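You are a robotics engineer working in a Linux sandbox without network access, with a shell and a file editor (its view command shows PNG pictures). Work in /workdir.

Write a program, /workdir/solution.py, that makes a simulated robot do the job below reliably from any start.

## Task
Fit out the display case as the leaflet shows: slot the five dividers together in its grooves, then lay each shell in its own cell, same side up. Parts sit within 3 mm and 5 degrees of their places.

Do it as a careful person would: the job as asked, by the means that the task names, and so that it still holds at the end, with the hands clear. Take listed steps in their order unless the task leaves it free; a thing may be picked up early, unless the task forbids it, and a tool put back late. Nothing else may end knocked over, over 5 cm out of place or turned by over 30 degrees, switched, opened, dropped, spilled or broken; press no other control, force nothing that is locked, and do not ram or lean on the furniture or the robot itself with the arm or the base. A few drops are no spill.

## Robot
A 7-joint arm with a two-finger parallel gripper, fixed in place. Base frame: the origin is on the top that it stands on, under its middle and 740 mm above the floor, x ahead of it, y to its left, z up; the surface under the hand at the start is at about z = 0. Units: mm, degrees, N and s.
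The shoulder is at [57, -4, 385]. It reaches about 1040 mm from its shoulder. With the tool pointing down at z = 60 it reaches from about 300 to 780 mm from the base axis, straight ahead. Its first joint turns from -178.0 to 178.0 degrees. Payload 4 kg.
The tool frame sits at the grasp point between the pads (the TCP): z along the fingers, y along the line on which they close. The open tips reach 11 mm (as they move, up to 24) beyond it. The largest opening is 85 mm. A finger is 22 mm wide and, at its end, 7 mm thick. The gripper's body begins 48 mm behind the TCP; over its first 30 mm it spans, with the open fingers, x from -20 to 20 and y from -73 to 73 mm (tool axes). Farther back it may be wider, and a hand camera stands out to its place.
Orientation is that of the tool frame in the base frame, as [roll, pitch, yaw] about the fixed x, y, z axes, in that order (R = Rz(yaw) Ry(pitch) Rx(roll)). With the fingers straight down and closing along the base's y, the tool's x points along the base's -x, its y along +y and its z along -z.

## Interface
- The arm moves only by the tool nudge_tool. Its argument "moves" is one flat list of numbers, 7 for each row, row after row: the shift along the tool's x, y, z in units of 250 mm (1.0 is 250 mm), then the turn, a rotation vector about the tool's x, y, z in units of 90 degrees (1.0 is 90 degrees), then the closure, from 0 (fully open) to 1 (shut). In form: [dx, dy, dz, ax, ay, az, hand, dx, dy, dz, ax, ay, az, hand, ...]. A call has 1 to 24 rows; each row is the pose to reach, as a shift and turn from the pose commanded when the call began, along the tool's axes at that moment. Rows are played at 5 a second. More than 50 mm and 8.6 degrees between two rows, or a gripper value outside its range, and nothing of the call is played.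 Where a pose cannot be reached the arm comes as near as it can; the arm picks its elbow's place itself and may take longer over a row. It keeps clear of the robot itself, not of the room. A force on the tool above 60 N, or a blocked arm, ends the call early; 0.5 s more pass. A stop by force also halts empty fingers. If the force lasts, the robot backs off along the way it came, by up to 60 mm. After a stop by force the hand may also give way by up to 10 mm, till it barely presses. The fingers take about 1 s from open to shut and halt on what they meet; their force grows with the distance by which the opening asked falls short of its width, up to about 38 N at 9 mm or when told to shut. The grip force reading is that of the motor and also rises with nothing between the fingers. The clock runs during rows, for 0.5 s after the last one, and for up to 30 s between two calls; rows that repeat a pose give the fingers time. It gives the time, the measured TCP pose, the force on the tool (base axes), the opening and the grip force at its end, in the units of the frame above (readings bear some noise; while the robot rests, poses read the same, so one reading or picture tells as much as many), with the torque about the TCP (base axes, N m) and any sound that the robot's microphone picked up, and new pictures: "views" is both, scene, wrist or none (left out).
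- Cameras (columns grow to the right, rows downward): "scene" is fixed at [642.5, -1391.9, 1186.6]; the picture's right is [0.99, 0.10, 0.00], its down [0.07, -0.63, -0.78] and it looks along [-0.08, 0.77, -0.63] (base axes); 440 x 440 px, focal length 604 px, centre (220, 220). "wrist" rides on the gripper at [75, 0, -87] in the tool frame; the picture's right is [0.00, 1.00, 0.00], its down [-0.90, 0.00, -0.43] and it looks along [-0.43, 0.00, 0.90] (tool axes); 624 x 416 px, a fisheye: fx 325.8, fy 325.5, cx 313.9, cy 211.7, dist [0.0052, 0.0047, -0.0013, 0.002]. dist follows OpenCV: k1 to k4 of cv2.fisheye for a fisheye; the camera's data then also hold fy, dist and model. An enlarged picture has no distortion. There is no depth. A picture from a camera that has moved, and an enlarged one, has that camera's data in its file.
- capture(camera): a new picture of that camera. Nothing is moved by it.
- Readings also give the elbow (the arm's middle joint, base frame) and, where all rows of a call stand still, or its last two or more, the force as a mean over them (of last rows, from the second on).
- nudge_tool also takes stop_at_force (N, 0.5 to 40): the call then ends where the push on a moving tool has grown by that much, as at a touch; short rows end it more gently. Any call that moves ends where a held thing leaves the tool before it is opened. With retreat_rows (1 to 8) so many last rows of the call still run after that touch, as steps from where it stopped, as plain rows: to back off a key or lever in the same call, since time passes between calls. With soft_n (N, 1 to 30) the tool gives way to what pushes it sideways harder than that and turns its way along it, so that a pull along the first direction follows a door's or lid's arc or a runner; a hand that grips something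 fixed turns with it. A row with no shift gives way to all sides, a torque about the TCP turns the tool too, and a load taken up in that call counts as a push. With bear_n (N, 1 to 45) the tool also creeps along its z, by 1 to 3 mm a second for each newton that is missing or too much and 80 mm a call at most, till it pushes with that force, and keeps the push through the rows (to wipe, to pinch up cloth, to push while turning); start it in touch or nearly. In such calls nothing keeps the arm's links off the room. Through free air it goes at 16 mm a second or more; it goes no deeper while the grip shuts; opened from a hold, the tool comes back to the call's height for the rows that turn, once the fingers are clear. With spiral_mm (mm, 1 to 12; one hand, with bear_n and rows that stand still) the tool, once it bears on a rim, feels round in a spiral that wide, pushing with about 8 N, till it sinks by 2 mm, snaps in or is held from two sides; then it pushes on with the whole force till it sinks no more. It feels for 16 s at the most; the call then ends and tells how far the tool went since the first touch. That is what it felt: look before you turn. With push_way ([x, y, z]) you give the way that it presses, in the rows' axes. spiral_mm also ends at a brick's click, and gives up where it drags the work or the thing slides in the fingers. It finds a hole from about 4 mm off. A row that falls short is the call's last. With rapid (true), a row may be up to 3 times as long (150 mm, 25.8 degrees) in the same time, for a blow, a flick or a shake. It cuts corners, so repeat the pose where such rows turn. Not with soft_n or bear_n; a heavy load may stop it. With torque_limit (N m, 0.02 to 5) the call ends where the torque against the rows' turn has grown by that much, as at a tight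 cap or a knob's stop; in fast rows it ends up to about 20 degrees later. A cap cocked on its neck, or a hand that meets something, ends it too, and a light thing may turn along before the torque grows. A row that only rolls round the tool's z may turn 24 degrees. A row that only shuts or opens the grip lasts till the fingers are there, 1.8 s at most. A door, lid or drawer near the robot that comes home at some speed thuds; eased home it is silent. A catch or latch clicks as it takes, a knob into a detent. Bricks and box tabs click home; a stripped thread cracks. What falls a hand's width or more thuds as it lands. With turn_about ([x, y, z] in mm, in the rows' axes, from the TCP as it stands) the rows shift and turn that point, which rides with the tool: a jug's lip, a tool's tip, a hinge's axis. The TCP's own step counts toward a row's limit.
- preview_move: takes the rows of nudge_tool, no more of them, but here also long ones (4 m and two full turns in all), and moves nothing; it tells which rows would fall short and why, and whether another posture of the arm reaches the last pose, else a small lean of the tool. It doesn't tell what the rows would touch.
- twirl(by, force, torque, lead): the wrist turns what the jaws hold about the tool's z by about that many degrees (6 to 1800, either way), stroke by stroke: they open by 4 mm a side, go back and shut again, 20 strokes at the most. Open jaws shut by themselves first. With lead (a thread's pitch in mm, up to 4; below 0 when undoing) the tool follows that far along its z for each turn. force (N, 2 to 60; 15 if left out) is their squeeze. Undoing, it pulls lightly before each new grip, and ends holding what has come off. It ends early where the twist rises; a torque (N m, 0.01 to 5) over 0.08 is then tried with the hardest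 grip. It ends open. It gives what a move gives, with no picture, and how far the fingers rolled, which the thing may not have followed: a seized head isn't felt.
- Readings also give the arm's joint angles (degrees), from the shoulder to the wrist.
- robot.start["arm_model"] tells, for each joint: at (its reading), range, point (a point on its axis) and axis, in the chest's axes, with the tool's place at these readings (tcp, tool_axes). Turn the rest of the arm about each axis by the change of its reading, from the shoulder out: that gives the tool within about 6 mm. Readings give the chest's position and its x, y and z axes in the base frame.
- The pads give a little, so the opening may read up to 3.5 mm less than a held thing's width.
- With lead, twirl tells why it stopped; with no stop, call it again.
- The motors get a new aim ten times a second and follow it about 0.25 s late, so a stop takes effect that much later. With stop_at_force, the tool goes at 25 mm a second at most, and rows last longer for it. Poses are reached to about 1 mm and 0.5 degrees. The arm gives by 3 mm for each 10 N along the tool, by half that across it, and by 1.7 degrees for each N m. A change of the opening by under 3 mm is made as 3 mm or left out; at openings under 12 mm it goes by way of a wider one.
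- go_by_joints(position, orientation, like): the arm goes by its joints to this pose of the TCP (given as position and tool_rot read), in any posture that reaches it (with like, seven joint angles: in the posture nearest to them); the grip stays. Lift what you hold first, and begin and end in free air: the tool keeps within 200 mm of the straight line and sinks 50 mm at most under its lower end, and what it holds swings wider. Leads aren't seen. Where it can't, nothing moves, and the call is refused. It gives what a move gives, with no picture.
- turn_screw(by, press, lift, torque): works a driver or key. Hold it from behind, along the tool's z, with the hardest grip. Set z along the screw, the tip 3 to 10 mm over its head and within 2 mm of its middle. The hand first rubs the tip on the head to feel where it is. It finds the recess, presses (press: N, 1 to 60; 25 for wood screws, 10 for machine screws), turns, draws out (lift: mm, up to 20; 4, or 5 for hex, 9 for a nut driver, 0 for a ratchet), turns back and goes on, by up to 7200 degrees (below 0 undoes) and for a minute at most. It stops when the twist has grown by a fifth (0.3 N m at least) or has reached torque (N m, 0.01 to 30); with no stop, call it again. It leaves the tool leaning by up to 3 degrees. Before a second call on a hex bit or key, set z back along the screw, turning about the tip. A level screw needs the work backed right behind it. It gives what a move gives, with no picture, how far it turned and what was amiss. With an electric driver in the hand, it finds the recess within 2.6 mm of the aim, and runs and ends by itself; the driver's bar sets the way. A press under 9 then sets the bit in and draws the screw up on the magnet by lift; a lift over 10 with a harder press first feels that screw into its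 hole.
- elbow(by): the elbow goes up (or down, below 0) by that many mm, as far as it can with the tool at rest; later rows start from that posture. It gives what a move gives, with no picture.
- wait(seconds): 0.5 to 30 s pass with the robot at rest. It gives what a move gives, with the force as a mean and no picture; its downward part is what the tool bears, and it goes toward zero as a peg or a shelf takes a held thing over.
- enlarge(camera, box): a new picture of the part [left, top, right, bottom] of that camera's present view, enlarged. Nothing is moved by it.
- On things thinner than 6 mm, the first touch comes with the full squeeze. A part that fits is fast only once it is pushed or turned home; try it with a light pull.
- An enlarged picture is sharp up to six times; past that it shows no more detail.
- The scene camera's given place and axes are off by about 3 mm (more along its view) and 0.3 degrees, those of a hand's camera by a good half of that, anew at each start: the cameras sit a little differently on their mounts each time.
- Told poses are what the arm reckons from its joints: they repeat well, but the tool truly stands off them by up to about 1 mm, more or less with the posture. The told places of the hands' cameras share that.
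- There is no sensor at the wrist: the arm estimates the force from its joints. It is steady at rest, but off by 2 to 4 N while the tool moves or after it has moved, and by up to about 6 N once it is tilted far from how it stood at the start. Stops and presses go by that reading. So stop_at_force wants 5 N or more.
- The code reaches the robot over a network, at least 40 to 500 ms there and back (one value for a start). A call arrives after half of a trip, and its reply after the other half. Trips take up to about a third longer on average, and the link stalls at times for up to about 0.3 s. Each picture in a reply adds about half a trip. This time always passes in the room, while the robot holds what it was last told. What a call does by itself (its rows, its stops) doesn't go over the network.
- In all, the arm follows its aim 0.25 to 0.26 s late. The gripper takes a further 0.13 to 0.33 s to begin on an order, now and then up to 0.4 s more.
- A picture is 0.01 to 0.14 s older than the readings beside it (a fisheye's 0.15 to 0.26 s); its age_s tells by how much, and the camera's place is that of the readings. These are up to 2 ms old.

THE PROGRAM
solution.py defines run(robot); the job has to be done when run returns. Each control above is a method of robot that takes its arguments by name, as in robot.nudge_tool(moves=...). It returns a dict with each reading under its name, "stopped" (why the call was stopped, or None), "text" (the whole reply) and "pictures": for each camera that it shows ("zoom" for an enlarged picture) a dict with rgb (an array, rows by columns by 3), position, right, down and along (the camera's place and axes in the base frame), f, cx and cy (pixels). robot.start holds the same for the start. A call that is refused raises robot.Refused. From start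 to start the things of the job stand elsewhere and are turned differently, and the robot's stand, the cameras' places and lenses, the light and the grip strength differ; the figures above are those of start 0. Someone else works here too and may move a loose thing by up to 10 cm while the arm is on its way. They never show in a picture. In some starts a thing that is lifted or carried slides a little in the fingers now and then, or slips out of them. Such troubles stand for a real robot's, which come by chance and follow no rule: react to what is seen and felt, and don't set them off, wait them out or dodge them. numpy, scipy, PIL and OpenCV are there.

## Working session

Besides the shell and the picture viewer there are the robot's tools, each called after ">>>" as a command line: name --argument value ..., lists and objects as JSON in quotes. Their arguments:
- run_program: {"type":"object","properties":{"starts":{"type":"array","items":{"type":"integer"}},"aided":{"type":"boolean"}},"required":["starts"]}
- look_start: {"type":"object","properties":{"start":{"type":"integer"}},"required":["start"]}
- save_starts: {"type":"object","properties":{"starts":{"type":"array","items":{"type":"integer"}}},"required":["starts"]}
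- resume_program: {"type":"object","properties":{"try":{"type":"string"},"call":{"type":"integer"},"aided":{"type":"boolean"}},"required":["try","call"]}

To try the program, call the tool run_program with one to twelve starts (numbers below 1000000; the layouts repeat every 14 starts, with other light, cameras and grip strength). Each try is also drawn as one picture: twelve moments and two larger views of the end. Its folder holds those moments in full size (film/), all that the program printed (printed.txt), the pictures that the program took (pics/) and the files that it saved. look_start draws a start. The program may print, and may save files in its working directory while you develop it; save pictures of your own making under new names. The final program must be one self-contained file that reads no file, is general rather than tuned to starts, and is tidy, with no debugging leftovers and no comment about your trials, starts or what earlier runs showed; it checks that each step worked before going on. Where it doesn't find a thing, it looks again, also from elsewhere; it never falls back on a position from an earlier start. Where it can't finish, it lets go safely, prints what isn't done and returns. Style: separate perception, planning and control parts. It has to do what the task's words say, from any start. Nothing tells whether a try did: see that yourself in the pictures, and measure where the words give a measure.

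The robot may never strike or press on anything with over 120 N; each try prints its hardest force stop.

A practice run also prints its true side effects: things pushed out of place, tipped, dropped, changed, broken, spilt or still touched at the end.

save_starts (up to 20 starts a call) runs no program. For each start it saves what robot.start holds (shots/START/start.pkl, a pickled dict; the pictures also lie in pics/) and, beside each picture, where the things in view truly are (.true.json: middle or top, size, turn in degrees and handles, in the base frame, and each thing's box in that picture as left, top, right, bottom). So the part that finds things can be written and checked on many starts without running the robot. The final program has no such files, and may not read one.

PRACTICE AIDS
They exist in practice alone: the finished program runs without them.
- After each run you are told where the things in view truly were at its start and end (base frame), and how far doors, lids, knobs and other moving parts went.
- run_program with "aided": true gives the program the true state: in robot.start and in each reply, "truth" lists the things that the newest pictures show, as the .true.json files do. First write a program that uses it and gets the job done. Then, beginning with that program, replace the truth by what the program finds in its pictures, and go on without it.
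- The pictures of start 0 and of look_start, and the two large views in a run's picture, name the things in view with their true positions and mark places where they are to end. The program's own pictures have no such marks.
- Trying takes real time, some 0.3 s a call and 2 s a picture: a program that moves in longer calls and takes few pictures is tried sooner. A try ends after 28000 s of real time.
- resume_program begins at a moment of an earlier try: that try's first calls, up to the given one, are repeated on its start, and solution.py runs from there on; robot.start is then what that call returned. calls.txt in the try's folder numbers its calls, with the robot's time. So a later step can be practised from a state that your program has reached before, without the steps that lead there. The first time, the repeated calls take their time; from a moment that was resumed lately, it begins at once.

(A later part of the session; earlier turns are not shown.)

```bash
cd /workdir; wc -l src/*.py; cat src/10_head.py src/11_blocks.py; cat dev/build.py dev/ed.py
```

```text
  133 src/10_head.py
   91 src/11_blocks.py
  103 src/12_shells.py
   79 src/20_view.py
   97 src/22_coarse.py
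  151 src/24_edges.py
   42 src/26_divider.py
   89 src/27_stray.py
   82 src/28_shell.py
  200 src/40_plan.py
  173 src/50_arm.py
  146 src/60_bench.py
  308 src/70_dividers.py
  202 src/80_shells.py
   31 src/90_run.py
 1927 total
"""Fits out the shell display case: two long dividers, three short ones, then twelve shells.

Units are mm, degrees and N. A hand's "heading" is the compass direction of its -x axis (the
hand camera rides on the opposite side); "lean" tips the wrist toward the heading.
"""
import copy
from dataclasses import dataclass
from functools import cached_property
from itertools import islice, product

import cv2
import numpy as np
from scipy.ndimage import gaussian_filter1d
from scipy.optimize import differential_evolution
from scipy.spatial import cKDTree
from scipy.spatial.transform import Rotation

# ---------------------------------------------------------------------------------------------
# The parts and the leaflet's plan
# ---------------------------------------------------------------------------------------------

FLOOR = 8.0  # inside the case, the rack and the tray

# Case frame: origin in the middle of the inside, u along the long walls, v away from the knob.
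CASE_INSIDE = (119.9, 89.3)
CASE_OUTSIDE = (131.4, 100.9)
CASE_RIM = 25.7
FRONT_PANEL = (135.5, -112.4, 39.2)  # half its length, v of its face, its top
CELL_PITCH = 61.0

DIVIDER_THICKNESS = 5.0
DIVIDER_HEIGHT = 22.0
LONG, SHORT = 247.0, 186.0
DIVIDER_TOP = FLOOR + DIVIDER_HEIGHT

# The rack and the tray are shallow boards with a rim; the rack holds each divider in two clips.
RACK_SIZE = (270.5, 219.5)
RACK_SLOTS = ((-80.0, SHORT), (-40.0, LONG), (0.0, SHORT), (40.0, LONG), (80.0, SHORT))
CLIP_SIZE, CLIP_PLACE = (30.0, 5.0, 8.0), (75.0, 5.4)
TRAY_SIZE = (207.0, 268.0)
RIM_WIDTH, RIM_TOP = 4.0, 12.0
LEAFLET_LEAN = 28.0

# The hand, in tool axes.
CAMERA_OFFSET = np.array([75.0, 0.0, -87.0])
CAMERA_PITCH = 25.5
FULL_OPENING = 85.2
PAD_WIDTH = 22.0
# A finger's pad, its backing and its knuckle: distance from the tip, half width and thickness.
FINGER_PARTS = ((-1.0, PAD_WIDTH / 2, 7.5), (6.5, 7.0, 13.3), (38.0, 14.0, 30.0))

PLATE_CORNER, PLATE_TOP = np.array([120.0, 220.0]), 97.0  # the robot's mounting plate, which may overhang the rack


# ---------------------------------------------------------------------------------------------
# Geometry
# ---------------------------------------------------------------------------------------------

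UP = np.array([0.0, 0.0, 1.0])


def wrap(angle, period=360.0):
    return (angle + period / 2) % period - period / 2


def turn(axis, angle):
    return Rotation.from_euler(axis, angle, degrees=True).as_matrix()


def direction(angle):
    return np.array([np.cos(np.radians(angle)), np.sin(np.radians(angle)), 0.0])


def bearing(vector):
    return float(np.degrees(np.arctan2(vector[1], vector[0])))


def segment(start, end):
    """Points from `start` to `end`, about a millimetre apart."""
    return np.linspace(start, end, int(np.linalg.norm(np.subtract(end, start))) + 2)


def tip_depth(opening):
    """How far the fingertips reach beyond the TCP at this opening."""
    return np.sqrt(57.13 ** 2 - (opening / 2 - 4.93) ** 2) - 32.04


class Pose:
    """A rigid frame: `at` is its origin and the columns of `axes` are its axes."""

    def __init__(self, at, axes=np.eye(3)):
        self.at = np.array(at, float)
        self.axes = np.array(axes, float)

    @staticmethod
    def flat(x, y, yaw, z=0.0):
        return Pose([x, y, z], turn("z", yaw))

    @staticmethod
    def hand(at, heading, lean=0.0):
        return Pose(at, turn("z", heading) @ turn("y", lean) @ np.diag([-1.0, 1.0, -1.0]))

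    @property
    def yaw(self):
        return bearing(self.axes[:, 0])

    @property
    def heading(self):
        return bearing(self.axes[:, 1]) - 90.0

    def __mul__(self, other):
        return Pose(self.world(other.at), self.axes @ other.axes)

    def inverse(self):
        return Pose(-self.at @ self.axes, self.axes.T)

    def world(self, points):
        return np.asarray(points, float) @ self.axes.T + self.at

    def local(self, points):
        return (np.asarray(points, float) - self.at) @ self.axes

    def shifted(self, shift):
        return Pose(self.at + shift, self.axes)

    def raised(self, height):
        return self.shifted(height * UP)

    def swung(self, angle, pivot):
        """This frame turned about the vertical through `pivot`."""
        spin = turn("z", angle)
        return Pose(spin @ (self.at - pivot) + pivot, spin @ self.axes)

# ---------------------------------------------------------------------------------------------
# The dividers, and the things on the table as blocks
# ---------------------------------------------------------------------------------------------

@dataclass(frozen=True)
class Block:
    """A box whose frame lies in the middle of its top, with x along it. `pale` blocks are of the dividers' wood."""
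    frame: Pose
    size: tuple
    pale: bool = True

    @property
    def corners(self):
        return self.frame.world(np.array(list(product((-0.5, 0.5), (-0.5, 0.5), (-1.0, 0.0)))) * self.size)

    @property
    def top(self):
        """Points along both edges and the middle of the top."""
        lines = [segment(*np.array([[-0.5, y, 0.0], [0.5, y, 0.0]]) * self.size) for y in (-0.5, 0.0, 0.5)]
        return self.frame.world(np.vstack(lines))


@dataclass(frozen=True)
class Divider:
    """A divider's slot in the rack and its seat in the case. Its own frame is that of its block."""
    name: str
    length: float
    slot: Pose
    seat: Pose

    def block(self, frame):
        return Block(frame, (self.length, DIVIDER_THICKNESS, DIVIDER_HEIGHT))

    @property
    def notches(self):
        """Middles of the notches: a long divider has them in its upper half, a short one in its lower."""
        steps, depth = ((-1.0, 0.0, 1.0), 0.25) if self.length == LONG else ((-0.5, 0.5), 0.75)
        return np.array([[step * CELL_PITCH, 0.0, -depth * DIVIDER_HEIGHT] for step in steps])

    @property
    def hover(self):
        """Height above the seat at which it just clears the walls, and the long dividers if it is short."""
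        return (CASE_RIM if self.length == LONG else DIVIDER_TOP) - FLOOR + 3.0


MIDDLE = Pose([0.0, 0.0, -DIVIDER_HEIGHT / 2])
END_FOR_END = Pose.flat(0.0, 0.0, 180.0)


def rolled(frame, angle):
    """A divider's frame after it has rolled about its centre line."""
    return frame * MIDDLE * Pose(np.zeros(3), turn("x", angle)) * MIDDLE.inverse()


def is_upright(frame):
    return abs(frame.axes[2, 1]) < np.sqrt(0.5)


def standing(u, v, yaw=0.0):
    return Pose.flat(u, v, yaw, DIVIDER_TOP)


DIVIDERS = (
    Divider("back long divider", LONG, standing(0.0, 40.0), standing(0.0, CELL_PITCH / 2)),
    Divider("front long divider", LONG, standing(0.0, -40.0), standing(0.0, -CELL_PITCH / 2)),
    Divider("left short divider", SHORT, standing(0.0, 80.0), standing(-CELL_PITCH, 0.0, 90.0)),
    Divider("middle short divider", SHORT, standing(0.0, 0.0), standing(0.0, 0.0, 90.0)),
    Divider("right short divider", SHORT, standing(0.0, -80.0), standing(CELL_PITCH, 0.0, 90.0)))


def walls(frame, outside, width, top, pale):
    """Four blocks that bound a rectangle with the half sizes `outside`."""
    sides = ((0.0, *outside), (180.0, *outside), (90.0, *outside[::-1]), (-90.0, *outside[::-1]))
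    return [Block(frame * Pose.flat(0.0, 0.0, yaw) * Pose([0.0, out - width / 2, top]), (2 * half, width, top), pale)
            for yaw, half, out in sides]


def fixed_blocks(case, rack, tray):
    """The case with its panel and knob, the rack's clips and the two rims."""
    half, face, top = FRONT_PANEL
    back = -CASE_OUTSIDE[1]
    blocks = walls(case, CASE_OUTSIDE, CASE_OUTSIDE[0] - CASE_INSIDE[0], CASE_RIM, False)
    blocks += [Block(case * Pose([0.0, (face + back) / 2, top]), (2 * half, back - face, top), False),
               Block(case * Pose.flat(0.0, face - 11.0, 90.0, 28.0), (22.0, 14.0, 14.0))]
    blocks += [Block(rack * Pose([i * CLIP_PLACE[0], slot + j * CLIP_PLACE[1], FLOOR + CLIP_SIZE[2]]), CLIP_SIZE)
               for (slot, _), i, j in product(RACK_SLOTS, (-1, 1), (-1, 1))]
    for frame, size in ((rack, RACK_SIZE), (tray, TRAY_SIZE)):
        blocks += walls(frame, np.divide(size, 2), RIM_WIDTH, RIM_TOP, True)
    return blocks


import glob,sys
src=''.join(open(f).read() for f in sorted(glob.glob('/workdir/src/[0-9]*.py')))
open('/workdir/dev/prog.py','w').write(src)
if len(sys.argv)>1:
    if sys.argv[1]=='clean': src=''.join(l for l in src.splitlines(True) if not l.rstrip().endswith('#D'))
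    extra=''.join(open(f'/workdir/dev/{a}.py').read() for a in sys.argv[1:] if a!='clean')
    open('/workdir/solution.py','w').write(src.rstrip('\n')+'\n'+extra)
def sub(f,a,b,n=1):
    p=f'/workdir/src/{f}'; t=open(p).read(); assert a in t,(f,a); open(p,'w').write(t.replace(a,b) if n==0 else t.replace(a,b,n))
def cut(f,a,b,new):
    p=f'/workdir/src/{f}'; t=open(p).read(); i=t.index(a); j=t.index(b,i) if b else len(t); open(p,'w').write(t[:i]+new+t[j:])
```

```bash
cd /workdir; cat src/12_shells.py | cut -c1-200; cat src/20_view.py src/22_coarse.py
```

```text
# ---------------------------------------------------------------------------------------------
# The shells as the leaflet shows them
# ---------------------------------------------------------------------------------------------

@dataclass(frozen=True)
class Shell:
    """A shell's frame lies level at half its height; in its cell, that frame is square with the case.

    `tones` are against those of the felt. `grip` is the direction in which the jaws hold it steadily.
    `period` is the turn after which it looks the same. `radii` is its outline in tenths of a mm.
    """
    name: str
    column: int
    row: int
    height: float
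    tones: tuple
    grip: float
    period: float
    radii: str

    @property
    def cell(self):
        return Pose([CELL_PITCH * (self.column - 1.5), CELL_PITCH * (1 - self.row), self.level])

    @property
    def level(self):
        return FLOOR + self.height / 2

    @cached_property
    def outline(self):
        """Evenly spaced points of the outline and their outward normals."""
        radii = np.array(self.radii.split(), float) / 10.0
        angles = np.linspace(0.0, 2 * np.pi, len(radii), endpoint=False)
        corners = radii * np.exp(1j * angles)
        run = np.cumsum(np.abs(corners - np.roll(corners, 1)))
        points = np.interp(np.linspace(0.0, run[-1], 180, endpoint=False), run, corners, period=run[-1])
        normals = -1j * (np.roll(points, -1) - np.roll(points, 1))
        return [np.column_stack([c.real, c.imag, np.zeros(len(c))]) for c in (points, normals / np.abs(normals))]


SHELLS = (
    Shell("red scallop", 0, 0, 16.0, (0.85, -0.06, 0.45), 56.0, 360.0, """
        172 177 170 160 154 154 159 165 166 162 154 147 142 142 146 153 159 162 160 155 148 145 147 153 163 171 170
        163 157 155 161 167 168 160 149 145 143 144 144 143 139 135 130 126 125 128 128 129 131 132 133 134 135 137
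        139 142 145 149 154 156 156 157 154 155 153 149 147 144 141 139 135 129 130 131 132 135 137 138 138 138 139
        139 142 150 158 162 161 157 157 162"""),
    Shell("white cockle", 1, 0, 22.0, (0.15, 0.08, 1.1), 145.0, 360.0, """
        143 150 151 145 142 147 152 149 141 140 146 150 146 138 138 145 149 146 138 137 145 150 146 139 139 147 149
        143 138 141 146 143 137 135 137 140 137 133 130 131 133 133 131 128 128 130 132 133 132 132 134 136 138 140
        142 143 145 147 148 149 149 149 149 148 147 145 144 142 140 139 138 137 136 134 133 133 135 136 134 133 133
        136 140 140 137 137 142 147 146 141"""),
    Shell("blue mussel", 2, 0, 17.0, (-0.07, 0.47, 0.25), 152.0, 360.0, """
        121 126 132 139 145 152 160 167 174 180 185 190 194 196 198 199 199 198 195 192 187 181 175 167 158 149 142
        135 129 123 117 113 109 106 103 100 98 96 95 93 93 92 92 92 93 94 96 98 101 104 107 112 117 124 132 141 151
        163 177 190 197 193 182 168 156 145 136 128 122 116 111 108 104 102 99 98 96 95 95 95 95 95 96 98 100 103
        105 109 112 117"""),
    Shell("yellow clam", 3, 0, 17.0, (0.19, -0.46, 0.87), 58.0, 360.0, """
        168 163 161 155 152 149 144 141 140 136 133 133 132 129 128 130 131 130 130 132 135 136 137 142 145 147 152
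        155 158 164 166 170 170 172 170 169 166 163 159 156 153 147 147 143 138 137 135 133 131 130 129 128 128 127
        127 127 127 127 128 128 127 127 126 126 126 126 126 126 127 127 128 129 130 132 134 137 140 142 146 150 153
        158 161 165 169 170 172 172 171 169"""),
    Shell("orange whelk", 0, 1, 20.0, (0.6, -0.56, 0.43), 125.0, 360.0, """
        126 134 142 149 161 174 182 190 197 201 205 204 202 196 185 162 153 147 147 145 139 138 138 136 134 130 127
        125 125 122 121 118 116 113 112 110 108 106 105 103 102 101 99 97 96 94 91 90 92 98 105 111 116 121 124 127
        141 155 173 192 184 161 139 130 116 102 99 96 93 90 87 84 80 77 74 71 68 68 67 68 71 76 82 86 91 96 103 108
        114 121"""),
    Shell("violet snail", 1, 1, 22.0, (0.36, 0.48, 0.66), 91.0, 360.0, """
        154 155 155 155 154 152 150 148 145 142 137 132 128 122 116 111 104 98 94 92 92 92 92 93 95 96 99 102 104
        107 111 115 119 122 126 129 131 134 135 137 139 139 140 140 139 138 136 132 129 124 118 118 120 120 119 121
        123 125 124 118 114 110 105 104 104 102 101 98 96 97 100 105 109 111 115 120 123 126 130 133 136 139 142 143
        146 148 149 151 152 151"""),
    Shell("cream turret", 2, 1, 17.0, (0.28, -0.17, 0.8), 137.0, 360.0, """
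        78 81 84 88 116 136 154 169 183 195 204 210 211 208 198 184 176 172 170 165 161 158 151 144 136 129 122 116
        108 101 93 85 77 68 64 63 63 64 64 65 66 67 68 70 70 71 72 72 72 72 74 83 93 102 109 114 135 149 179 205 202
        195 164 134 124 109 92 88 84 80 76 72 68 64 60 56 55 54 55 57 58 60 61 63 65 67 69 71 73 76"""),
    Shell("black periwinkle", 3, 1, 20.0, (0.14, 0.13, -0.05), 95.0, 360.0, """
        129 128 127 127 127 125 124 123 121 119 117 112 103 101 99 96 96 95 92 88 78 76 77 78 77 77 81 83 86 89 94
        98 102 106 109 118 122 125 129 132 135 137 138 139 139 140 140 140 137 132 131 128 122 117 113 113 111 110
        111 110 111 113 113 115 118 117 116 116 120 127 128 129 129 129 130 130 129 129 129 129 128 128 129 129 128
        128 129 129 128 128"""),
    Shell("green urchin", 0, 2, 20.0, (-0.1, -0.3, 0.52), 132.0, 72.0, """
        151 150 148 147 146 146 145 145 146 146 147 147 148 149 149 149 148 147 146 145 144 143 142 142 142 142 142
        143 144 144 145 146 146 146 146 146 145 144 143 143 142 142 142 142 143 144 145 146 147 148 149 149 149 149
        148 148 147 147 146 146 146 146 147 148 149 150 151 152 153 153 153 153 152 151 150 149 149 148 148 148 149
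        150 150 151 152 152 153 153 152 152"""),
    Shell("tiger cowrie", 1, 2, 20.0, (0.45, -0.34, 0.5), 150.0, 360.0, """
        136 139 143 146 150 155 159 163 166 170 173 175 177 178 179 179 178 177 175 171 168 165 161 157 153 149 145
        141 137 133 130 127 125 123 120 119 117 116 116 115 116 116 117 117 119 121 123 125 128 131 135 139 143 149
        154 160 165 170 173 176 177 177 175 171 166 162 156 151 146 142 138 134 131 128 126 124 122 120 120 119 119
        119 120 121 122 123 125 127 130 133"""),
    Shell("pink conch", 2, 2, 22.0, (0.31, 0.1, 1.0), 137.0, 360.0, """
        143 146 151 156 162 167 173 180 185 190 194 194 191 184 172 158 141 131 121 114 114 117 118 118 116 113 111
        109 109 110 111 113 113 114 115 116 117 119 121 123 126 128 132 136 140 145 150 157 163 170 178 185 193 198
        202 200 199 195 194 194 191 188 191 192 191 185 182 177 173 168 162 157 153 148 144 140 138 135 133 131 130
        129 129 130 130 131 132 134 137 140"""),
    Shell("teal turban", 3, 2, 22.0, (-0.44, 0.07, 0.38), 108.0, 360.0, """
        157 160 163 165 166 167 167 165 164 161 158 153 149 143 136 130 121 115 113 110 110 111 111 111 113 115 117
        120 123 125 128 130 132 131 134 134 135 135 134 133 133 130 128 125 122 117 112 108 108 113 115 116 116 116
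        120 127 130 137 145 145 132 124 114 110 103 94 92 93 92 90 88 87 86 84 81 80 81 86 90 94 100 105 115 122 127
        133 139 143 149 153"""),
)

# ---------------------------------------------------------------------------------------------
# Perception: pictures
# ---------------------------------------------------------------------------------------------

class View:
    """A picture with its camera. `hand` and `opening` tell where the fingers hide things."""

    def __init__(self, picture, hand=None, opening=FULL_OPENING):
        self.rgb = np.asarray(picture["rgb"], np.float32)
        self.focal = np.array([picture["f"], picture.get("fy", picture["f"])], float)
        self.centre = np.array([picture["cx"], picture["cy"]], float)
        self.fisheye = np.array(picture["dist"], float) if picture.get("model") == "fisheye" else None
        axes = np.array([picture[name] for name in ("right", "down", "along")], float).T
        self.told = Pose(picture["position"], Rotation.from_matrix(axes).as_matrix())
        self.camera = self.told
        self.hand = hand
        self.opening = opening

    def remounted(self, mount):
        """The same picture, with its camera shifted and tilted by the six numbers of `mount`."""
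        view = copy.copy(self)
        view.camera = self.told * Pose(mount[:3], Rotation.from_rotvec(mount[3:], degrees=True).as_matrix())
        return view

    def pixels(self, points):
        local = self.camera.local(points)
        if self.fisheye is None:
            plane = local[..., :2] / np.maximum(local[..., 2:], 1e-3)
        else:
            radius = np.linalg.norm(local[..., :2], axis=-1, keepdims=True) + 1e-9
            angle = np.arctan2(radius, local[..., 2:])
            plane = local[..., :2] / radius * angle * np.polyval([*self.fisheye[::-1], 1.0], angle ** 2)
        return plane * self.focal + self.centre

    def sample(self, points):
        """Colours seen toward a two-dimensional array of points."""
        pixels = np.clip(self.pixels(points), -9.0, 9999.0).astype(np.float32)
        return cv2.remap(self.rgb, pixels[..., 0], pixels[..., 1], cv2.INTER_CUBIC,
                         borderMode=cv2.BORDER_REPLICATE).clip(0.0, 255.0)

    def sees(self, points, held=False):
        """Which points lie inside the picture and are not hidden by the hand."""
        pixels = self.pixels(points)
        inside = np.all((pixels > 2) & (pixels < np.array(self.rgb.shape[1::-1]) - 3), axis=-1)
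        if self.hand is None:
            return inside
        rays = self.hand.local(points) - CAMERA_OFFSET
        tip, half = tip_depth(self.opening), self.opening / 2
        for x in (12.0, 0.0, -12.0):
            crossing = CAMERA_OFFSET + rays * ((x - CAMERA_OFFSET[0]) / np.minimum(rays[..., :1], -1e-3))
            side, depth = np.abs(crossing[..., 1]), crossing[..., 2]
            outer = half + np.where(depth > tip - 32.0, 18.0, 75.0)
            inside &= ~(((depth < tip + 4.0) & (side > half - 2.5) & (side < outer)) | (depth < -38.0))
        if held:
            inside &= np.abs(rays[..., 1]) > 0.07 * np.linalg.norm(rays, axis=-1)
        return inside

    def footprint(self, points):
        """Size of one pixel at these points."""
        return np.linalg.norm(np.asarray(points) - self.camera.at, axis=-1) / self.focal[0]

    def plan(self, frame, half_size, pitch):
        """The picture redrawn on the plane of `frame`, rows along its v: points, colours, validity."""
        steps = [np.arange(-round(half / pitch), round(half / pitch) + 1) * pitch for half in half_size]
        u, v = np.meshgrid(*steps)
        points = frame.world(np.dstack([u, v, np.zeros_like(u)]))
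        return points, self.sample(points), self.sees(points)


def tones(rgb):
    """Redness, blueness and brightness on a log scale, where a change of light is an offset."""
    logs = np.log(np.asarray(rgb, np.float32) + 8.0)
    return np.stack([logs[..., 0] - logs[..., 1], logs[..., 2] - logs[..., 1], logs.mean(-1)], -1)


def likeness(picture, tone, spread):
    return np.exp(-0.5 * np.sum(((picture - tone) / spread) ** 2, axis=-1))


# ---------------------------------------------------------------------------------------------
# Perception: finding the case, the rack, the tray and the leaflet
# ---------------------------------------------------------------------------------------------

# Tones against those of the table's felt.
DARK_WOOD, LIGHT_WOOD = (0.55, -0.25, 0.15), (0.40, -0.30, 0.70)
LINING, RACK_BASE, TRAY_BASE = (0.20, 0.03, 0.65), (0.35, -0.05, -0.40), (0.17, 0.13, 0.22)
PAPER = (0.20, 0.05, 0.90)
TONE_WEIGHTS = np.array([1.0, 0.7, 0.3], np.float32)


@dataclass(frozen=True)
class Fixture:
    """How a thing looks from above: rectangles (u, v, size along u, size along v, tones)."""
    name: str
    height: float
    period: float
    patches: tuple

    def painted(self, pitch):
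        half = [round((max(abs(p[i]) + p[i + 2] / 2 for p in self.patches) + 10.0) / pitch) for i in (0, 1)]
        u, v = np.meshgrid(*[np.arange(-n, n + 1) * pitch for n in half])
        picture = np.zeros(u.shape + (3,), np.float32)
        for mid_u, mid_v, size_u, size_v, tone in self.patches:
            cover = (np.clip((size_u / 2 - np.abs(u - mid_u)) / pitch + 0.5, 0, 1)
                     * np.clip((size_v / 2 - np.abs(v - mid_v)) / pitch + 0.5, 0, 1))[..., None]
            picture += (cover * (tone - picture)).astype(np.float32)
        return picture


CASE = Fixture("case", 20.0, 360.0, (
    (0, 0, 2 * CASE_OUTSIDE[0], 2 * CASE_OUTSIDE[1], DARK_WOOD),
    (0, FRONT_PANEL[1] + 6, 2 * FRONT_PANEL[0], 12, DARK_WOOD),
    (0, 0, 2 * CASE_INSIDE[0], 2 * CASE_INSIDE[1], LINING)))
RACK = Fixture("rack", 15.0, 180.0, (
    (0, 0, *RACK_SIZE, LIGHT_WOOD),
    (0, 0, RACK_SIZE[0] - 10, RACK_SIZE[1] - 10, RACK_BASE),
    *((0, offset, length, 8, LIGHT_WOOD) for offset, length in RACK_SLOTS)))
TRAY = Fixture("tray", 10.0, 180.0, (
    (0, 0, *TRAY_SIZE, LIGHT_WOOD),
    (0, 0, TRAY_SIZE[0] - 10, TRAY_SIZE[1] - 10, TRAY_BASE)))


def felt_tones(picture, valid):
    """Tones of the felt: the greener half of what is seen."""
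    seen = picture[valid]
    return np.median(seen[seen[:, 0] <= np.median(seen[:, 0])], axis=0)


def match_fixture(view, fixture, centre, span, yaws, pitch):
    """Best match of the fixture within `span` of `centre`: its correlation and its frame."""
    model = cv2.GaussianBlur(fixture.painted(pitch), (0, 0), 1.0) * TONE_WEIGHTS
    half_model = np.array(model.shape[1::-1]) // 2
    radius = span + np.hypot(*half_model) * pitch
    points, colours, valid = view.plan(Pose([*centre[:2], fixture.height]), (radius, radius), pitch)
    if valid.sum() < 100:
        return 0.0, Pose.flat(*centre[:2], 0.0)
    picture = tones(colours)
    picture = np.clip(picture - felt_tones(picture, valid), -1.0, 1.0) * valid[..., None]
    picture = cv2.GaussianBlur(picture.astype(np.float32), (0, 0), 1.0) * TONE_WEIGHTS
    middle, size = picture.shape[0] // 2, 2 * (half_model + int(span / pitch)) + 1
    best = (-1.0, None)
    for yaw in yaws:
        spin = turn("z", yaw)[:2, :2]
        warp = np.column_stack([spin, middle - spin @ (size // 2)])
        turned = cv2.warpAffine(picture, warp, tuple(map(int, size)), flags=cv2.INTER_LINEAR | cv2.WARP_INVERSE_MAP)
        _, score, _, place = cv2.minMaxLoc(cv2.matchTemplate(turned, model, cv2.TM_CCOEFF_NORMED))
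        if score > best[0]:
            at = centre[:2] + spin @ (place + half_model - size // 2) * pitch
            best = (score, Pose.flat(*at, yaw))
    return best


def find_fixture(view, fixture, centre, span):
    """Searches coarsely over all turns, then finely about the best one and its reverse."""
    _, rough = match_fixture(view, fixture, np.asarray(centre), span, np.arange(0.0, 180.0, 4.0), 6.0)
    yaws = [rough.yaw + flip + d for flip in np.arange(0.0, fixture.period, 180.0) for d in np.arange(-4.0, 4.1)]
    return match_fixture(view, fixture, rough.at, 20.0, yaws, 2.0)



def find_leaflet(view, case, felt):
    """The leaflet's frame: on its foot edge, with y pointing into it. Unseen, it counts as close behind the case."""
    points, colours, valid = view.plan(case * Pose([0.0, 250.0, 0.0]), (400.0, 140.0), 2.0)
    paper = valid & np.all(np.abs(tones(colours) - felt - PAPER) < (0.17, 0.17, 0.45), axis=-1)
    paper = cv2.morphologyEx(paper.astype(np.uint8), cv2.MORPH_OPEN, np.ones((3, 3)))
    count, labels, stats, _ = cv2.connectedComponentsWithStats(paper)
    foot = Pose([0.0, 145.0, 0.0])
    if count > 1:
        sheet = case.local(points[labels == 1 + stats[1:, cv2.CC_STAT_AREA].argmax()])[:, :2].astype(np.float32)
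        corners = cv2.approxPolyDP(cv2.convexHull(sheet), 6.0, True)[:, 0]
        sides = np.roll(corners, -1, axis=0) - corners
        front = sides[:, 0].argmax()
        if sides[front, 0] > 250.0:
            foot = Pose.flat(*corners[front], bearing(sides[front]))
    return case * foot * Pose(np.zeros(3), turn("x", -LEAFLET_LEAN))
```

```bash
cd /workdir; cat src/24_edges.py src/26_divider.py src/27_stray.py src/28_shell.py
```

```text
# ---------------------------------------------------------------------------------------------
# Perception: fitting edges
# ---------------------------------------------------------------------------------------------

LEAVING_DARK_WOOD = (-1.0, 1.0, 0.0)
LEAVING_LIGHT_WOOD = (-1.0, -0.3, 1.0)
ANY_CHANGE_OF_TONE = (0.0, 0.0, 0.0)
MOUNT_SPREAD = np.array([1.7, 1.7, 2.5, 0.2, 0.2, 0.2])


def edge(start, end, normal, contrast, spacing=6.0):
    """Rows of samples along a level edge: point, normal, colour weights and half a sample's length."""
    start, end = np.array(start, float), np.array(end, float)
    length = np.linalg.norm(end - start)
    count = max(1, round(length / spacing))
    points = start + (np.arange(count)[:, None] + 0.5) / count * (end - start)
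    return np.hstack([points, np.tile([*normal, 0.0, *contrast, 0.4 * length / count], (count, 1))])


def vertex(before, peak, after):
    """Where the parabola through three samples peaks, in steps from the middle one."""
    return 0.5 * (after - before) / np.maximum(2 * peak - before - after, 1e-6)


class Trace:
    """Where a view shows the edge samples of a thing expected at `frame`."""

    def __init__(self, view, frame, samples, reach, held=False):
        points, normals = frame.world(samples[:, :3]), samples[:, 3:6] @ frame.axes.T
        margin = min(reach, 3.0) * normals
        seen = view.sees(points + margin, held) & view.sees(points - margin, held)
        self.view, self.sought = view, samples[seen]
        self.samples, self.rays, self.pixel = np.zeros((0, 10)), np.zeros((0, 3)), np.zeros(0)
        if seen.any():
            self._search(frame, points[seen], normals[seen], reach)

    def _search(self, frame, points, normals, reach):
        pixel = self.view.footprint(points)
        step = max(np.median(pixel) / 2, 0.1)
        count = int(reach / step) + 1
        across = np.arange(-count - 6, count + 7) * step
        along = np.cross(frame.axes[:, 2], normals) * self.sought[:, 9:]
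        lines = points[:, None] + across[:, None] * normals[:, None]
        colours = np.mean([self.view.sample(lines + t * along[:, None]) for t in np.linspace(-1, 1, 7)], axis=0)
        change, shading = (gaussian_filter1d(values, 2.0, axis=1, order=1)[:, 6:-6]
                           for values in (colours, tones(colours) * (200.0, 200.0, 60.0)))
        slope = np.where(self.sought[:, None, 6:9].any(axis=-1),
                         np.einsum("nkc,nc->nk", change, self.sought[:, 6:9]), np.linalg.norm(shading, axis=-1))
        rows, best = np.arange(len(points)), slope[:, 1:-1].argmax(1) + 1
        before, peak, after = (slope[rows, best + d] for d in (-1, 0, 1))
        clear = (peak > 0.6) & (peak >= before) & (peak >= after)
        offset = (best - count + vertex(before, peak, after)) * step
        found = points + offset[:, None] * normals
        self.samples, self.pixel = self.sought[clear], np.maximum(pixel[clear], 0.25)
        self.rays = self.view.camera.local(found[clear])

    def misfit(self, frame, camera=None):
        """Distance of each traced point from its edge, in pixels, were the thing at `frame`."""
        camera = frame.inverse() * (camera or self.view.camera)
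        rays = self.rays @ camera.axes.T
        hits = camera.at + rays * ((self.samples[:, 2] - camera.at[2]) / rays[:, 2])[:, None]
        return np.sum((hits - self.samples[:, :3]) * self.samples[:, 3:6], axis=1) / self.pixel

    def support(self, frame, pixels=1.5):
        """Share of the visible samples that agree with `frame`."""
        return np.sum(np.abs(self.misfit(frame)) < pixels) / max(len(self.sought), 1)


def solve(misfit, spread, start=None):
    """Robust least squares for parameters that scatter about zero by `spread`."""
    spread = np.asarray(spread, float)
    values = np.zeros(len(spread)) if start is None else np.array(start, float)
    for _ in range(10):
        errors = misfit(values)
        if len(errors) == 0:
            break
        slopes = np.column_stack([(misfit(values + 1e-3 * unit) - errors) / 1e-3 for unit in np.eye(len(values))])
        weights = 1.0 / (1.0 + (errors / max(1.0, 3.0 * np.median(np.abs(errors)))) ** 2) ** 2
        normal = slopes.T @ (slopes * weights[:, None]) + np.diag(spread ** -2)
        values -= np.linalg.solve(normal, slopes.T @ (weights * errors) + values / spread ** 2)
    return values


def case_edges(eye):
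    """Outlines of the case's walls as a camera at `eye` (case frame) sees them."""
    (in_u, in_v), (out_u, out_v) = CASE_INSIDE, CASE_OUTSIDE
    rows = []
    for side in (-1, 1):
        z = CASE_RIM if side * eye[0] < out_u else 0.0
        rows.append(edge((side * out_u, -95, z), (side * out_u, 95, z), (side, 0), LEAVING_DARK_WOOD))
        z = FLOOR if side * eye[0] < in_u else CASE_RIM
        rows.append(edge((side * in_u, -80, z), (side * in_u, 80, z), (-side, 0), LEAVING_DARK_WOOD))
        z = FLOOR if side * eye[1] < in_v else CASE_RIM
        rows.append(edge((-110, side * in_v, z), (110, side * in_v, z), (0, -side), LEAVING_DARK_WOOD))
    z = CASE_RIM if eye[1] < out_v else 0.0
    rows.append(edge((-125, out_v, z), (125, out_v, z), (0, 1), LEAVING_DARK_WOOD))
    _, front, top = FRONT_PANEL
    z = top if eye[1] > front else 0.0
    rows.append(edge((-125, front, z), (125, front, z), (0, -1), LEAVING_DARK_WOOD))
    return np.vstack(rows)


def rack_edges(eye):
    """Outlines of the rack's rim as a camera at `eye` (rack frame) sees them."""
    rows = []
    for out, across in (([1, 0], [0, 1]), ([-1, 0], [0, 1]), ([0, 1], [1, 0]), ([0, -1], [1, 0])):
        out, half = np.array(out), np.multiply(across, RACK_SIZE) / 2 - np.multiply(across, 10.0)
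        outer = out * RACK_SIZE / 2
        inner = outer - RIM_WIDTH * out
        z = RIM_TOP if (eye[:2] - outer) @ out < 0 else 0.0
        rows.append(edge((*(outer - half), z), (*(outer + half), z), out, LEAVING_LIGHT_WOOD))
        z = FLOOR if (eye[:2] - inner) @ out < 0 else RIM_TOP
        rows.append(edge((*(inner - half), z), (*(inner + half), z), -out, LEAVING_LIGHT_WOOD))
    return np.vstack(rows)


def fit_edges(view, frame, edges, doubt, held=False):
    """Refines the frame of the case or the rack, which may be off by `doubt`; gives it and its support."""
    samples, values = edges(frame.local(view.camera.at)), np.zeros(3)
    for reach in [r for r in (12.0, 6.0, 3.0) if r <= 3.0 * doubt] + [1.5, 1.5]:
        trace = Trace(view, frame * Pose.flat(*values), samples, reach, held)
        values = solve(lambda v: trace.misfit(frame * Pose.flat(*v)), [doubt, doubt, doubt / 2], values)
    frame = frame * Pose.flat(*values)
    return frame, trace.support(frame) * min(1.0, len(trace.sought) / 60)


def fit_mount(views, case):
    """How the hand camera sits on its mount, from views of the case under different headings.

    Gives the mount, the case's frame and the support in the view that agrees least.
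    """
    def cameras(values):
        slips = values[9:].reshape(-1, 3)
        return [view.remounted(values[3:9]).camera.shifted(slip) for view, slip in zip(views, slips)]

    def misfits(values):
        frame = case * Pose.flat(*values[:3])
        return [trace.misfit(frame, camera) for trace, camera in zip(traces, cameras(values))]

    spread = np.concatenate([[5.0, 5.0, 2.0], MOUNT_SPREAD, np.full(3 * len(views), 0.3)])
    values = np.zeros(len(spread))
    for reach in (9.0, 4.0, 2.0):
        frame = case * Pose.flat(*values[:3])
        traces = [Trace(view.remounted(values[3:9]), frame, case_edges(frame.local(view.camera.at)), reach)
                  for view in views]
        values = solve(lambda v: np.concatenate(misfits(v)), spread, values)
    support = min(np.sum(np.abs(errors) < 1.5) / max(len(trace.sought), 1)
                  for trace, errors in zip(traces, misfits(values)))
    print('mount', values.round(2).tolist(), round(support, 2))  #D
    return values[3:9], case * Pose.flat(*values[:3]), support


# ---------------------------------------------------------------------------------------------
# Perception: dividers (frame: origin in the middle of the top face, x along it)
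# ---------------------------------------------------------------------------------------------

def divider_sides(length, eye):
    """Outlines of a standing divider as a camera at `eye` (its own frame) sees them."""
    rows, half = [], length / 2 - 2.0
    for sign in (-1, 1):
        side = sign * DIVIDER_THICKNESS / 2
        z = 0.0 if sign * (eye[1] - side) < 0 else -DIVIDER_HEIGHT
        rows.append(edge((-half, side, z), (half, side, z), (0, sign), LEAVING_LIGHT_WOOD, 4.0))
    return np.vstack(rows)


def fit_divider(view, divider, length, doubt):
    """Refines a divider's frame sideways and in yaw; gives the frame and its support."""
    values = np.zeros(2)
    for reach in [r for r in (12.0, 4.0) if r <= 3.0 * doubt] + [1.5, 1.0]:
        frame = divider * Pose.flat(0, *values)
        trace = Trace(view, frame, divider_sides(length, frame.local(view.camera.at)), reach)
        values = solve(lambda v: trace.misfit(divider * Pose.flat(0, *v)), [doubt, doubt / 2], values)
    divider = divider * Pose.flat(0, *values)
    return divider, trace.support(divider) * min(1.0, len(trace.sought) / 20)


def end_offset(view, divider, length, reach):
    """How far along itself the divider lies from its frame, by its -x end; None if that is not seen.

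    The end is where the picture brightens on the divider's line but not beside it.
    """
    step = 0.25
    offsets = np.arange(-reach, reach, step)
    x, y = np.meshgrid(offsets - length / 2, [-1.0, 0.0, 1.0, -4.5, 4.5])
    points = divider.world(np.dstack([x, y, np.zeros_like(x)]))
    rise = gaussian_filter1d(view.sample(points)[..., 1], 1.6, axis=1, order=1)
    on_line, beside = rise[:3].mean(0), rise[3:].mean(0)
    before, peak, after = on_line[:-2], on_line[1:-1], on_line[2:]
    strength = (peak - beside[1:-1].clip(0.0)) * ((peak >= before) & (peak >= after) & view.sees(points[1, 1:-1]))
    best = strength.argmax()
    return float(offsets[best + 1] + step * vertex(before, peak, after)[best]) if strength[best] > 2.5 else None


# ---------------------------------------------------------------------------------------------
# Perception: a divider that has fallen or been moved
# ---------------------------------------------------------------------------------------------

DIVIDER_TONES, DIVIDER_TONE_SPREAD = (0.29, -0.21, 0.75), (0.10, 0.10, 0.55)
STRAY_LEVEL = 15.0
MOUNTING_PLATE = Block(Pose([0.0, 0.0, PLATE_TOP]), (*2 * PLATE_CORNER, 21.0), False)


class WoodMap:
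    """A view redrawn on a level plane in millimetre steps: 1 for pale wood, -1 for none, 0 where it can't tell."""

    def __init__(self, view, plane, half_size, felt, leaflet, known):
        self.plane, self.eye, self.middle = plane, plane.local(view.camera.at), np.round(half_size)
        points, colours, valid = view.plan(plane, half_size, 1.0)
        wood = np.clip(3.0 * likeness(tones(colours) - felt, DIVIDER_TONES, DIVIDER_TONE_SPREAD) - 1.0, -1.0, 1.0)
        self.values = (wood * valid * (leaflet.local(points)[..., 1] < 0.0)).astype(np.float32)
        for block in [MOUNTING_PLATE, *known]:
            shape = cv2.fillConvexPoly(np.zeros(valid.shape, np.uint8), self.outline(block).round().astype(np.int32), 1)
            covered = cv2.dilate(shape, np.ones((5, 5))) > 0
            self.values[covered] = self.values[covered].clip(0.0, 0.0 if block.pale else 1.0)
        self.running_sum = np.cumsum(self.values, axis=0)

    def places(self, points):
        """Columns and rows at which these points show."""
        rays = self.plane.local(points) - self.eye
        return (self.eye[:2] - rays[:, :2] * self.eye[2] / rays[:, 2:] + self.middle).astype(np.float32)

    def outline(self, block):
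        return cv2.convexHull(self.places(block.corners))[:, 0]

    def total(self, block):
        """Sum of the values within the block's outline."""
        corners = self.outline(block)
        sides = np.roll(corners, -1, axis=0) - corners
        points = corners[:, None] + sides[:, None] * np.arange(0.005, 1.0, 0.01, dtype=np.float32)[:, None]
        sums = cv2.remap(self.running_sum, points[..., 0], points[..., 1] - 0.5, cv2.INTER_LINEAR,
                         borderMode=cv2.BORDER_REPLICATE)
        return float(-sums.mean(axis=1) @ sides[:, 0])


def find_bar(wood, length, span):
    """The level frame of the best bar of unexplained wood within `span` of the map's middle; None if there is none."""
    half = np.array([span + length / 2, span + DIVIDER_HEIGHT]).astype(int)
    best, frame = 1.2 * length, None
    for yaw in np.arange(-90.0, 90.0, 1.5):
        spin = turn("z", yaw)[:2, :2]
        turned = cv2.warpAffine(wood.values, np.column_stack([spin, wood.middle - spin @ half]),
                                tuple(map(int, 2 * half + 1)), flags=cv2.INTER_LINEAR | cv2.WARP_INVERSE_MAP)
        for width in (7, 21):
            sums = cv2.matchTemplate(turned, np.ones((width, int(length) | 1), np.float32), cv2.TM_CCORR)
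            _, total, _, place = cv2.minMaxLoc(sums)
            if total > best:
                at = spin @ (place - np.array(sums.shape[::-1]) // 2)
                best, frame = total, wood.plane * Pose.flat(*at, yaw)
    return frame


def fit_stray(maps, divider):
    """The divider's frame, in any posture, from maps that lie along it; None if they don't show it."""
    def frame_at(values):
        return maps[0].plane * Pose(values[:3], turn("ZYX", values[3:])) * MIDDLE.inverse()

    def misfit(values):
        block = divider.block(frame_at(values))
        return -sum(wood.total(block) for wood in maps)

    bounds = [(-30, 30), (-16, 16), (1.0 - STRAY_LEVEL, 55.0 - STRAY_LEVEL), (-5, 5), (-18, 18), (-120, 120)]
    result = differential_evolution(misfit, bounds, tol=1e-3, seed=0, polish=False)
    frame = frame_at(result.x)
    print('   stray', result.x.round(1), [round(wood.total(divider.block(frame)) / divider.length, 1) for wood in maps], result.nfev)  #D
    if sorted(wood.total(divider.block(frame)) for wood in maps)[-2] < 1.2 * divider.length:
        return None
    if is_upright(frame):
        return frame
    shifted = [side * Pose([shift, 0.0, 0.0]) for side in (frame, rolled(frame, 180.0)) for shift in np.arange(-24.0, 24.1)]
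    print('   notches', np.reshape([notch_evidence(maps, divider, each) for each in shifted], (2, -1)).max(1).round(), np.argmax([notch_evidence(maps, divider, each) for each in shifted]) % 49 - 24)  #D
    return max(shifted, key=lambda each: notch_evidence(maps, divider, each))


def notch_evidence(maps, divider, frame):
    """How much less wood the maps show at the notches of a flat divider than next to them."""
    def wood_at(points):
        return sum(wood.total(Block(frame * Pose(point + 4.0 * UP), (4.0, 0.0, 8.0))) for wood in maps for point in points)

    beside = np.array([7.0, 0.0, 0.0])
    return (wood_at(divider.notches + beside) + wood_at(divider.notches - beside)) / 2 - wood_at(divider.notches)


# ---------------------------------------------------------------------------------------------
# Perception: shells
# ---------------------------------------------------------------------------------------------

SHELL_RADIUS = 25.0
FAINT_EDGE = 0.08
FAINT_DETAIL = 0.08
SHELL_TONE_SPREAD = np.array([0.16, 0.18, 0.45], np.float32)


def shell_cues(colours, shell, felt, pitch):
    """Per pixel: the direction of its edge, as a doubled angle, and its likeness to the shell."""
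    smooth = cv2.GaussianBlur(np.sqrt(colours + 4.0), (0, 0), 0.8)
    along_v, along_u = np.gradient(smooth, axis=(0, 1))
    uu, vv, uv = (along_u ** 2).sum(-1), (along_v ** 2).sum(-1), (along_u * along_v).sum(-1)
    edges = np.dstack([uu - vv, 2 * uv]) / (uu + vv + FAINT_EDGE)[..., None]
    detail = np.abs(smooth - cv2.GaussianBlur(smooth, (0, 0), 1.8 / pitch)).mean(-1)
    plain = np.clip(1.5 - cv2.GaussianBlur(detail, (0, 0), 1.5 / pitch) / FAINT_DETAIL, 0.0, 1.0)
    own, tray = (likeness(tones(colours) - felt, tone, SHELL_TONE_SPREAD) for tone in (shell.tones, TRAY_BASE))
    return edges, own * (1.0 - plain * tray ** 0.25)


def shell_patterns(shell, yaw, pitch):
    """Weights that average the cues over the outline and over the inside of a shell at this turn."""
    half = round(SHELL_RADIUS / pitch)
    points, normals = ((part @ turn("z", yaw).T)[:, :2] for part in shell.outline)
    edges = np.zeros((2 * half + 1, 2 * half + 1, 2), np.float32)
    columns, rows = np.round(points / pitch + half).astype(int).T
    np.add.at(edges, (rows, columns), np.column_stack([normals ** 2 @ [1, -1], 2 * normals.prod(axis=1)]))
    core = np.round((points - 1.5 * normals) / pitch + half).astype(np.int32)
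    inside = cv2.fillPoly(np.zeros(edges.shape[:2], np.float32), [core], 1.0)
    return edges / len(points), inside / inside.sum()


def match_shell(view, shell, felt, centre, span, yaw_step, pitch):
    """Places within `span` of `centre`, how well the shell matches at each (1 at best), and at what turn."""
    points, colours, valid = view.plan(Pose([*centre[:2], shell.level]), [span + SHELL_RADIUS] * 2, pitch)
    edges, colour = shell_cues(colours, shell, felt, pitch)
    cues = (edges * valid[..., None]).astype(np.float32), (colour * valid).astype(np.float32)
    yaws, scores = np.arange(0.0, shell.period, yaw_step), []
    for yaw in yaws:
        outline, inside = (cv2.matchTemplate(cue, pattern, cv2.TM_CCORR)
                           for cue, pattern in zip(cues, shell_patterns(shell, yaw, pitch)))
        scores.append((0.2 + 0.8 * outline) * inside)
    half = round(SHELL_RADIUS / pitch)
    return points[half:-half, half:-half], np.max(scores, axis=0), yaws[np.argmax(scores, axis=0)]


def best_match(points, scores, yaws):
    best = np.unravel_index(scores.argmax(), scores.shape)
    return float(scores[best]), Pose(points[best], turn("z", yaws[best]))


def find_shells(view, felt, centre, span, leaflet, avoid):
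    """Score and rough frame of each shell: the clearest first, none on another, on the leaflet or near `avoid`."""
    matches = {shell: match_shell(view, shell, felt, centre, span, 9.0, 1.0) for shell in SHELLS}
    places = matches[SHELLS[0]][0]
    free = (leaflet.local(places)[..., 1] < 0.0) & (cKDTree(avoid[:, :2]).query(places[..., :2])[0] > 8.0)
    found = {}
    while matches:
        bests = {shell: best_match(points, scores * free, yaws) for shell, (points, scores, yaws) in matches.items()}
        shell = max(bests, key=lambda each: bests[each][0])
        found[shell] = bests[shell]
        free &= np.linalg.norm((places - found[shell][1].at)[..., :2], axis=-1) > 17.0
        del matches[shell]
    return found


def fit_shell(view, shell, felt, centre):
    """The shell's frame from an enlarged picture; None if it doesn't lie there as in the leaflet."""
    score, frame = best_match(*match_shell(view, shell, felt, centre, 9.0, 3.0, 0.4))
    points, normals = shell.outline
    samples = np.hstack([points, normals, np.tile([*ANY_CHANGE_OF_TONE, 0.3], (len(points), 1))])
    values = np.zeros(3)
    for reach in (1.2, 0.8, 0.8):
        trace = Trace(view, frame * Pose.flat(*values), samples, reach)
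        values = solve(lambda v: trace.misfit(frame * Pose.flat(*v)), [1.0, 1.0, 15.0], values)
    frame = frame * Pose.flat(*values)
    print('   fit', shell.name, frame.at[:2].round(1), round(frame.yaw, 1), round(score, 2), round(trace.support(frame, 2.0), 2))  #D
    return frame if score > 0.25 and trace.support(frame, 2.0) > 0.72 else None
```

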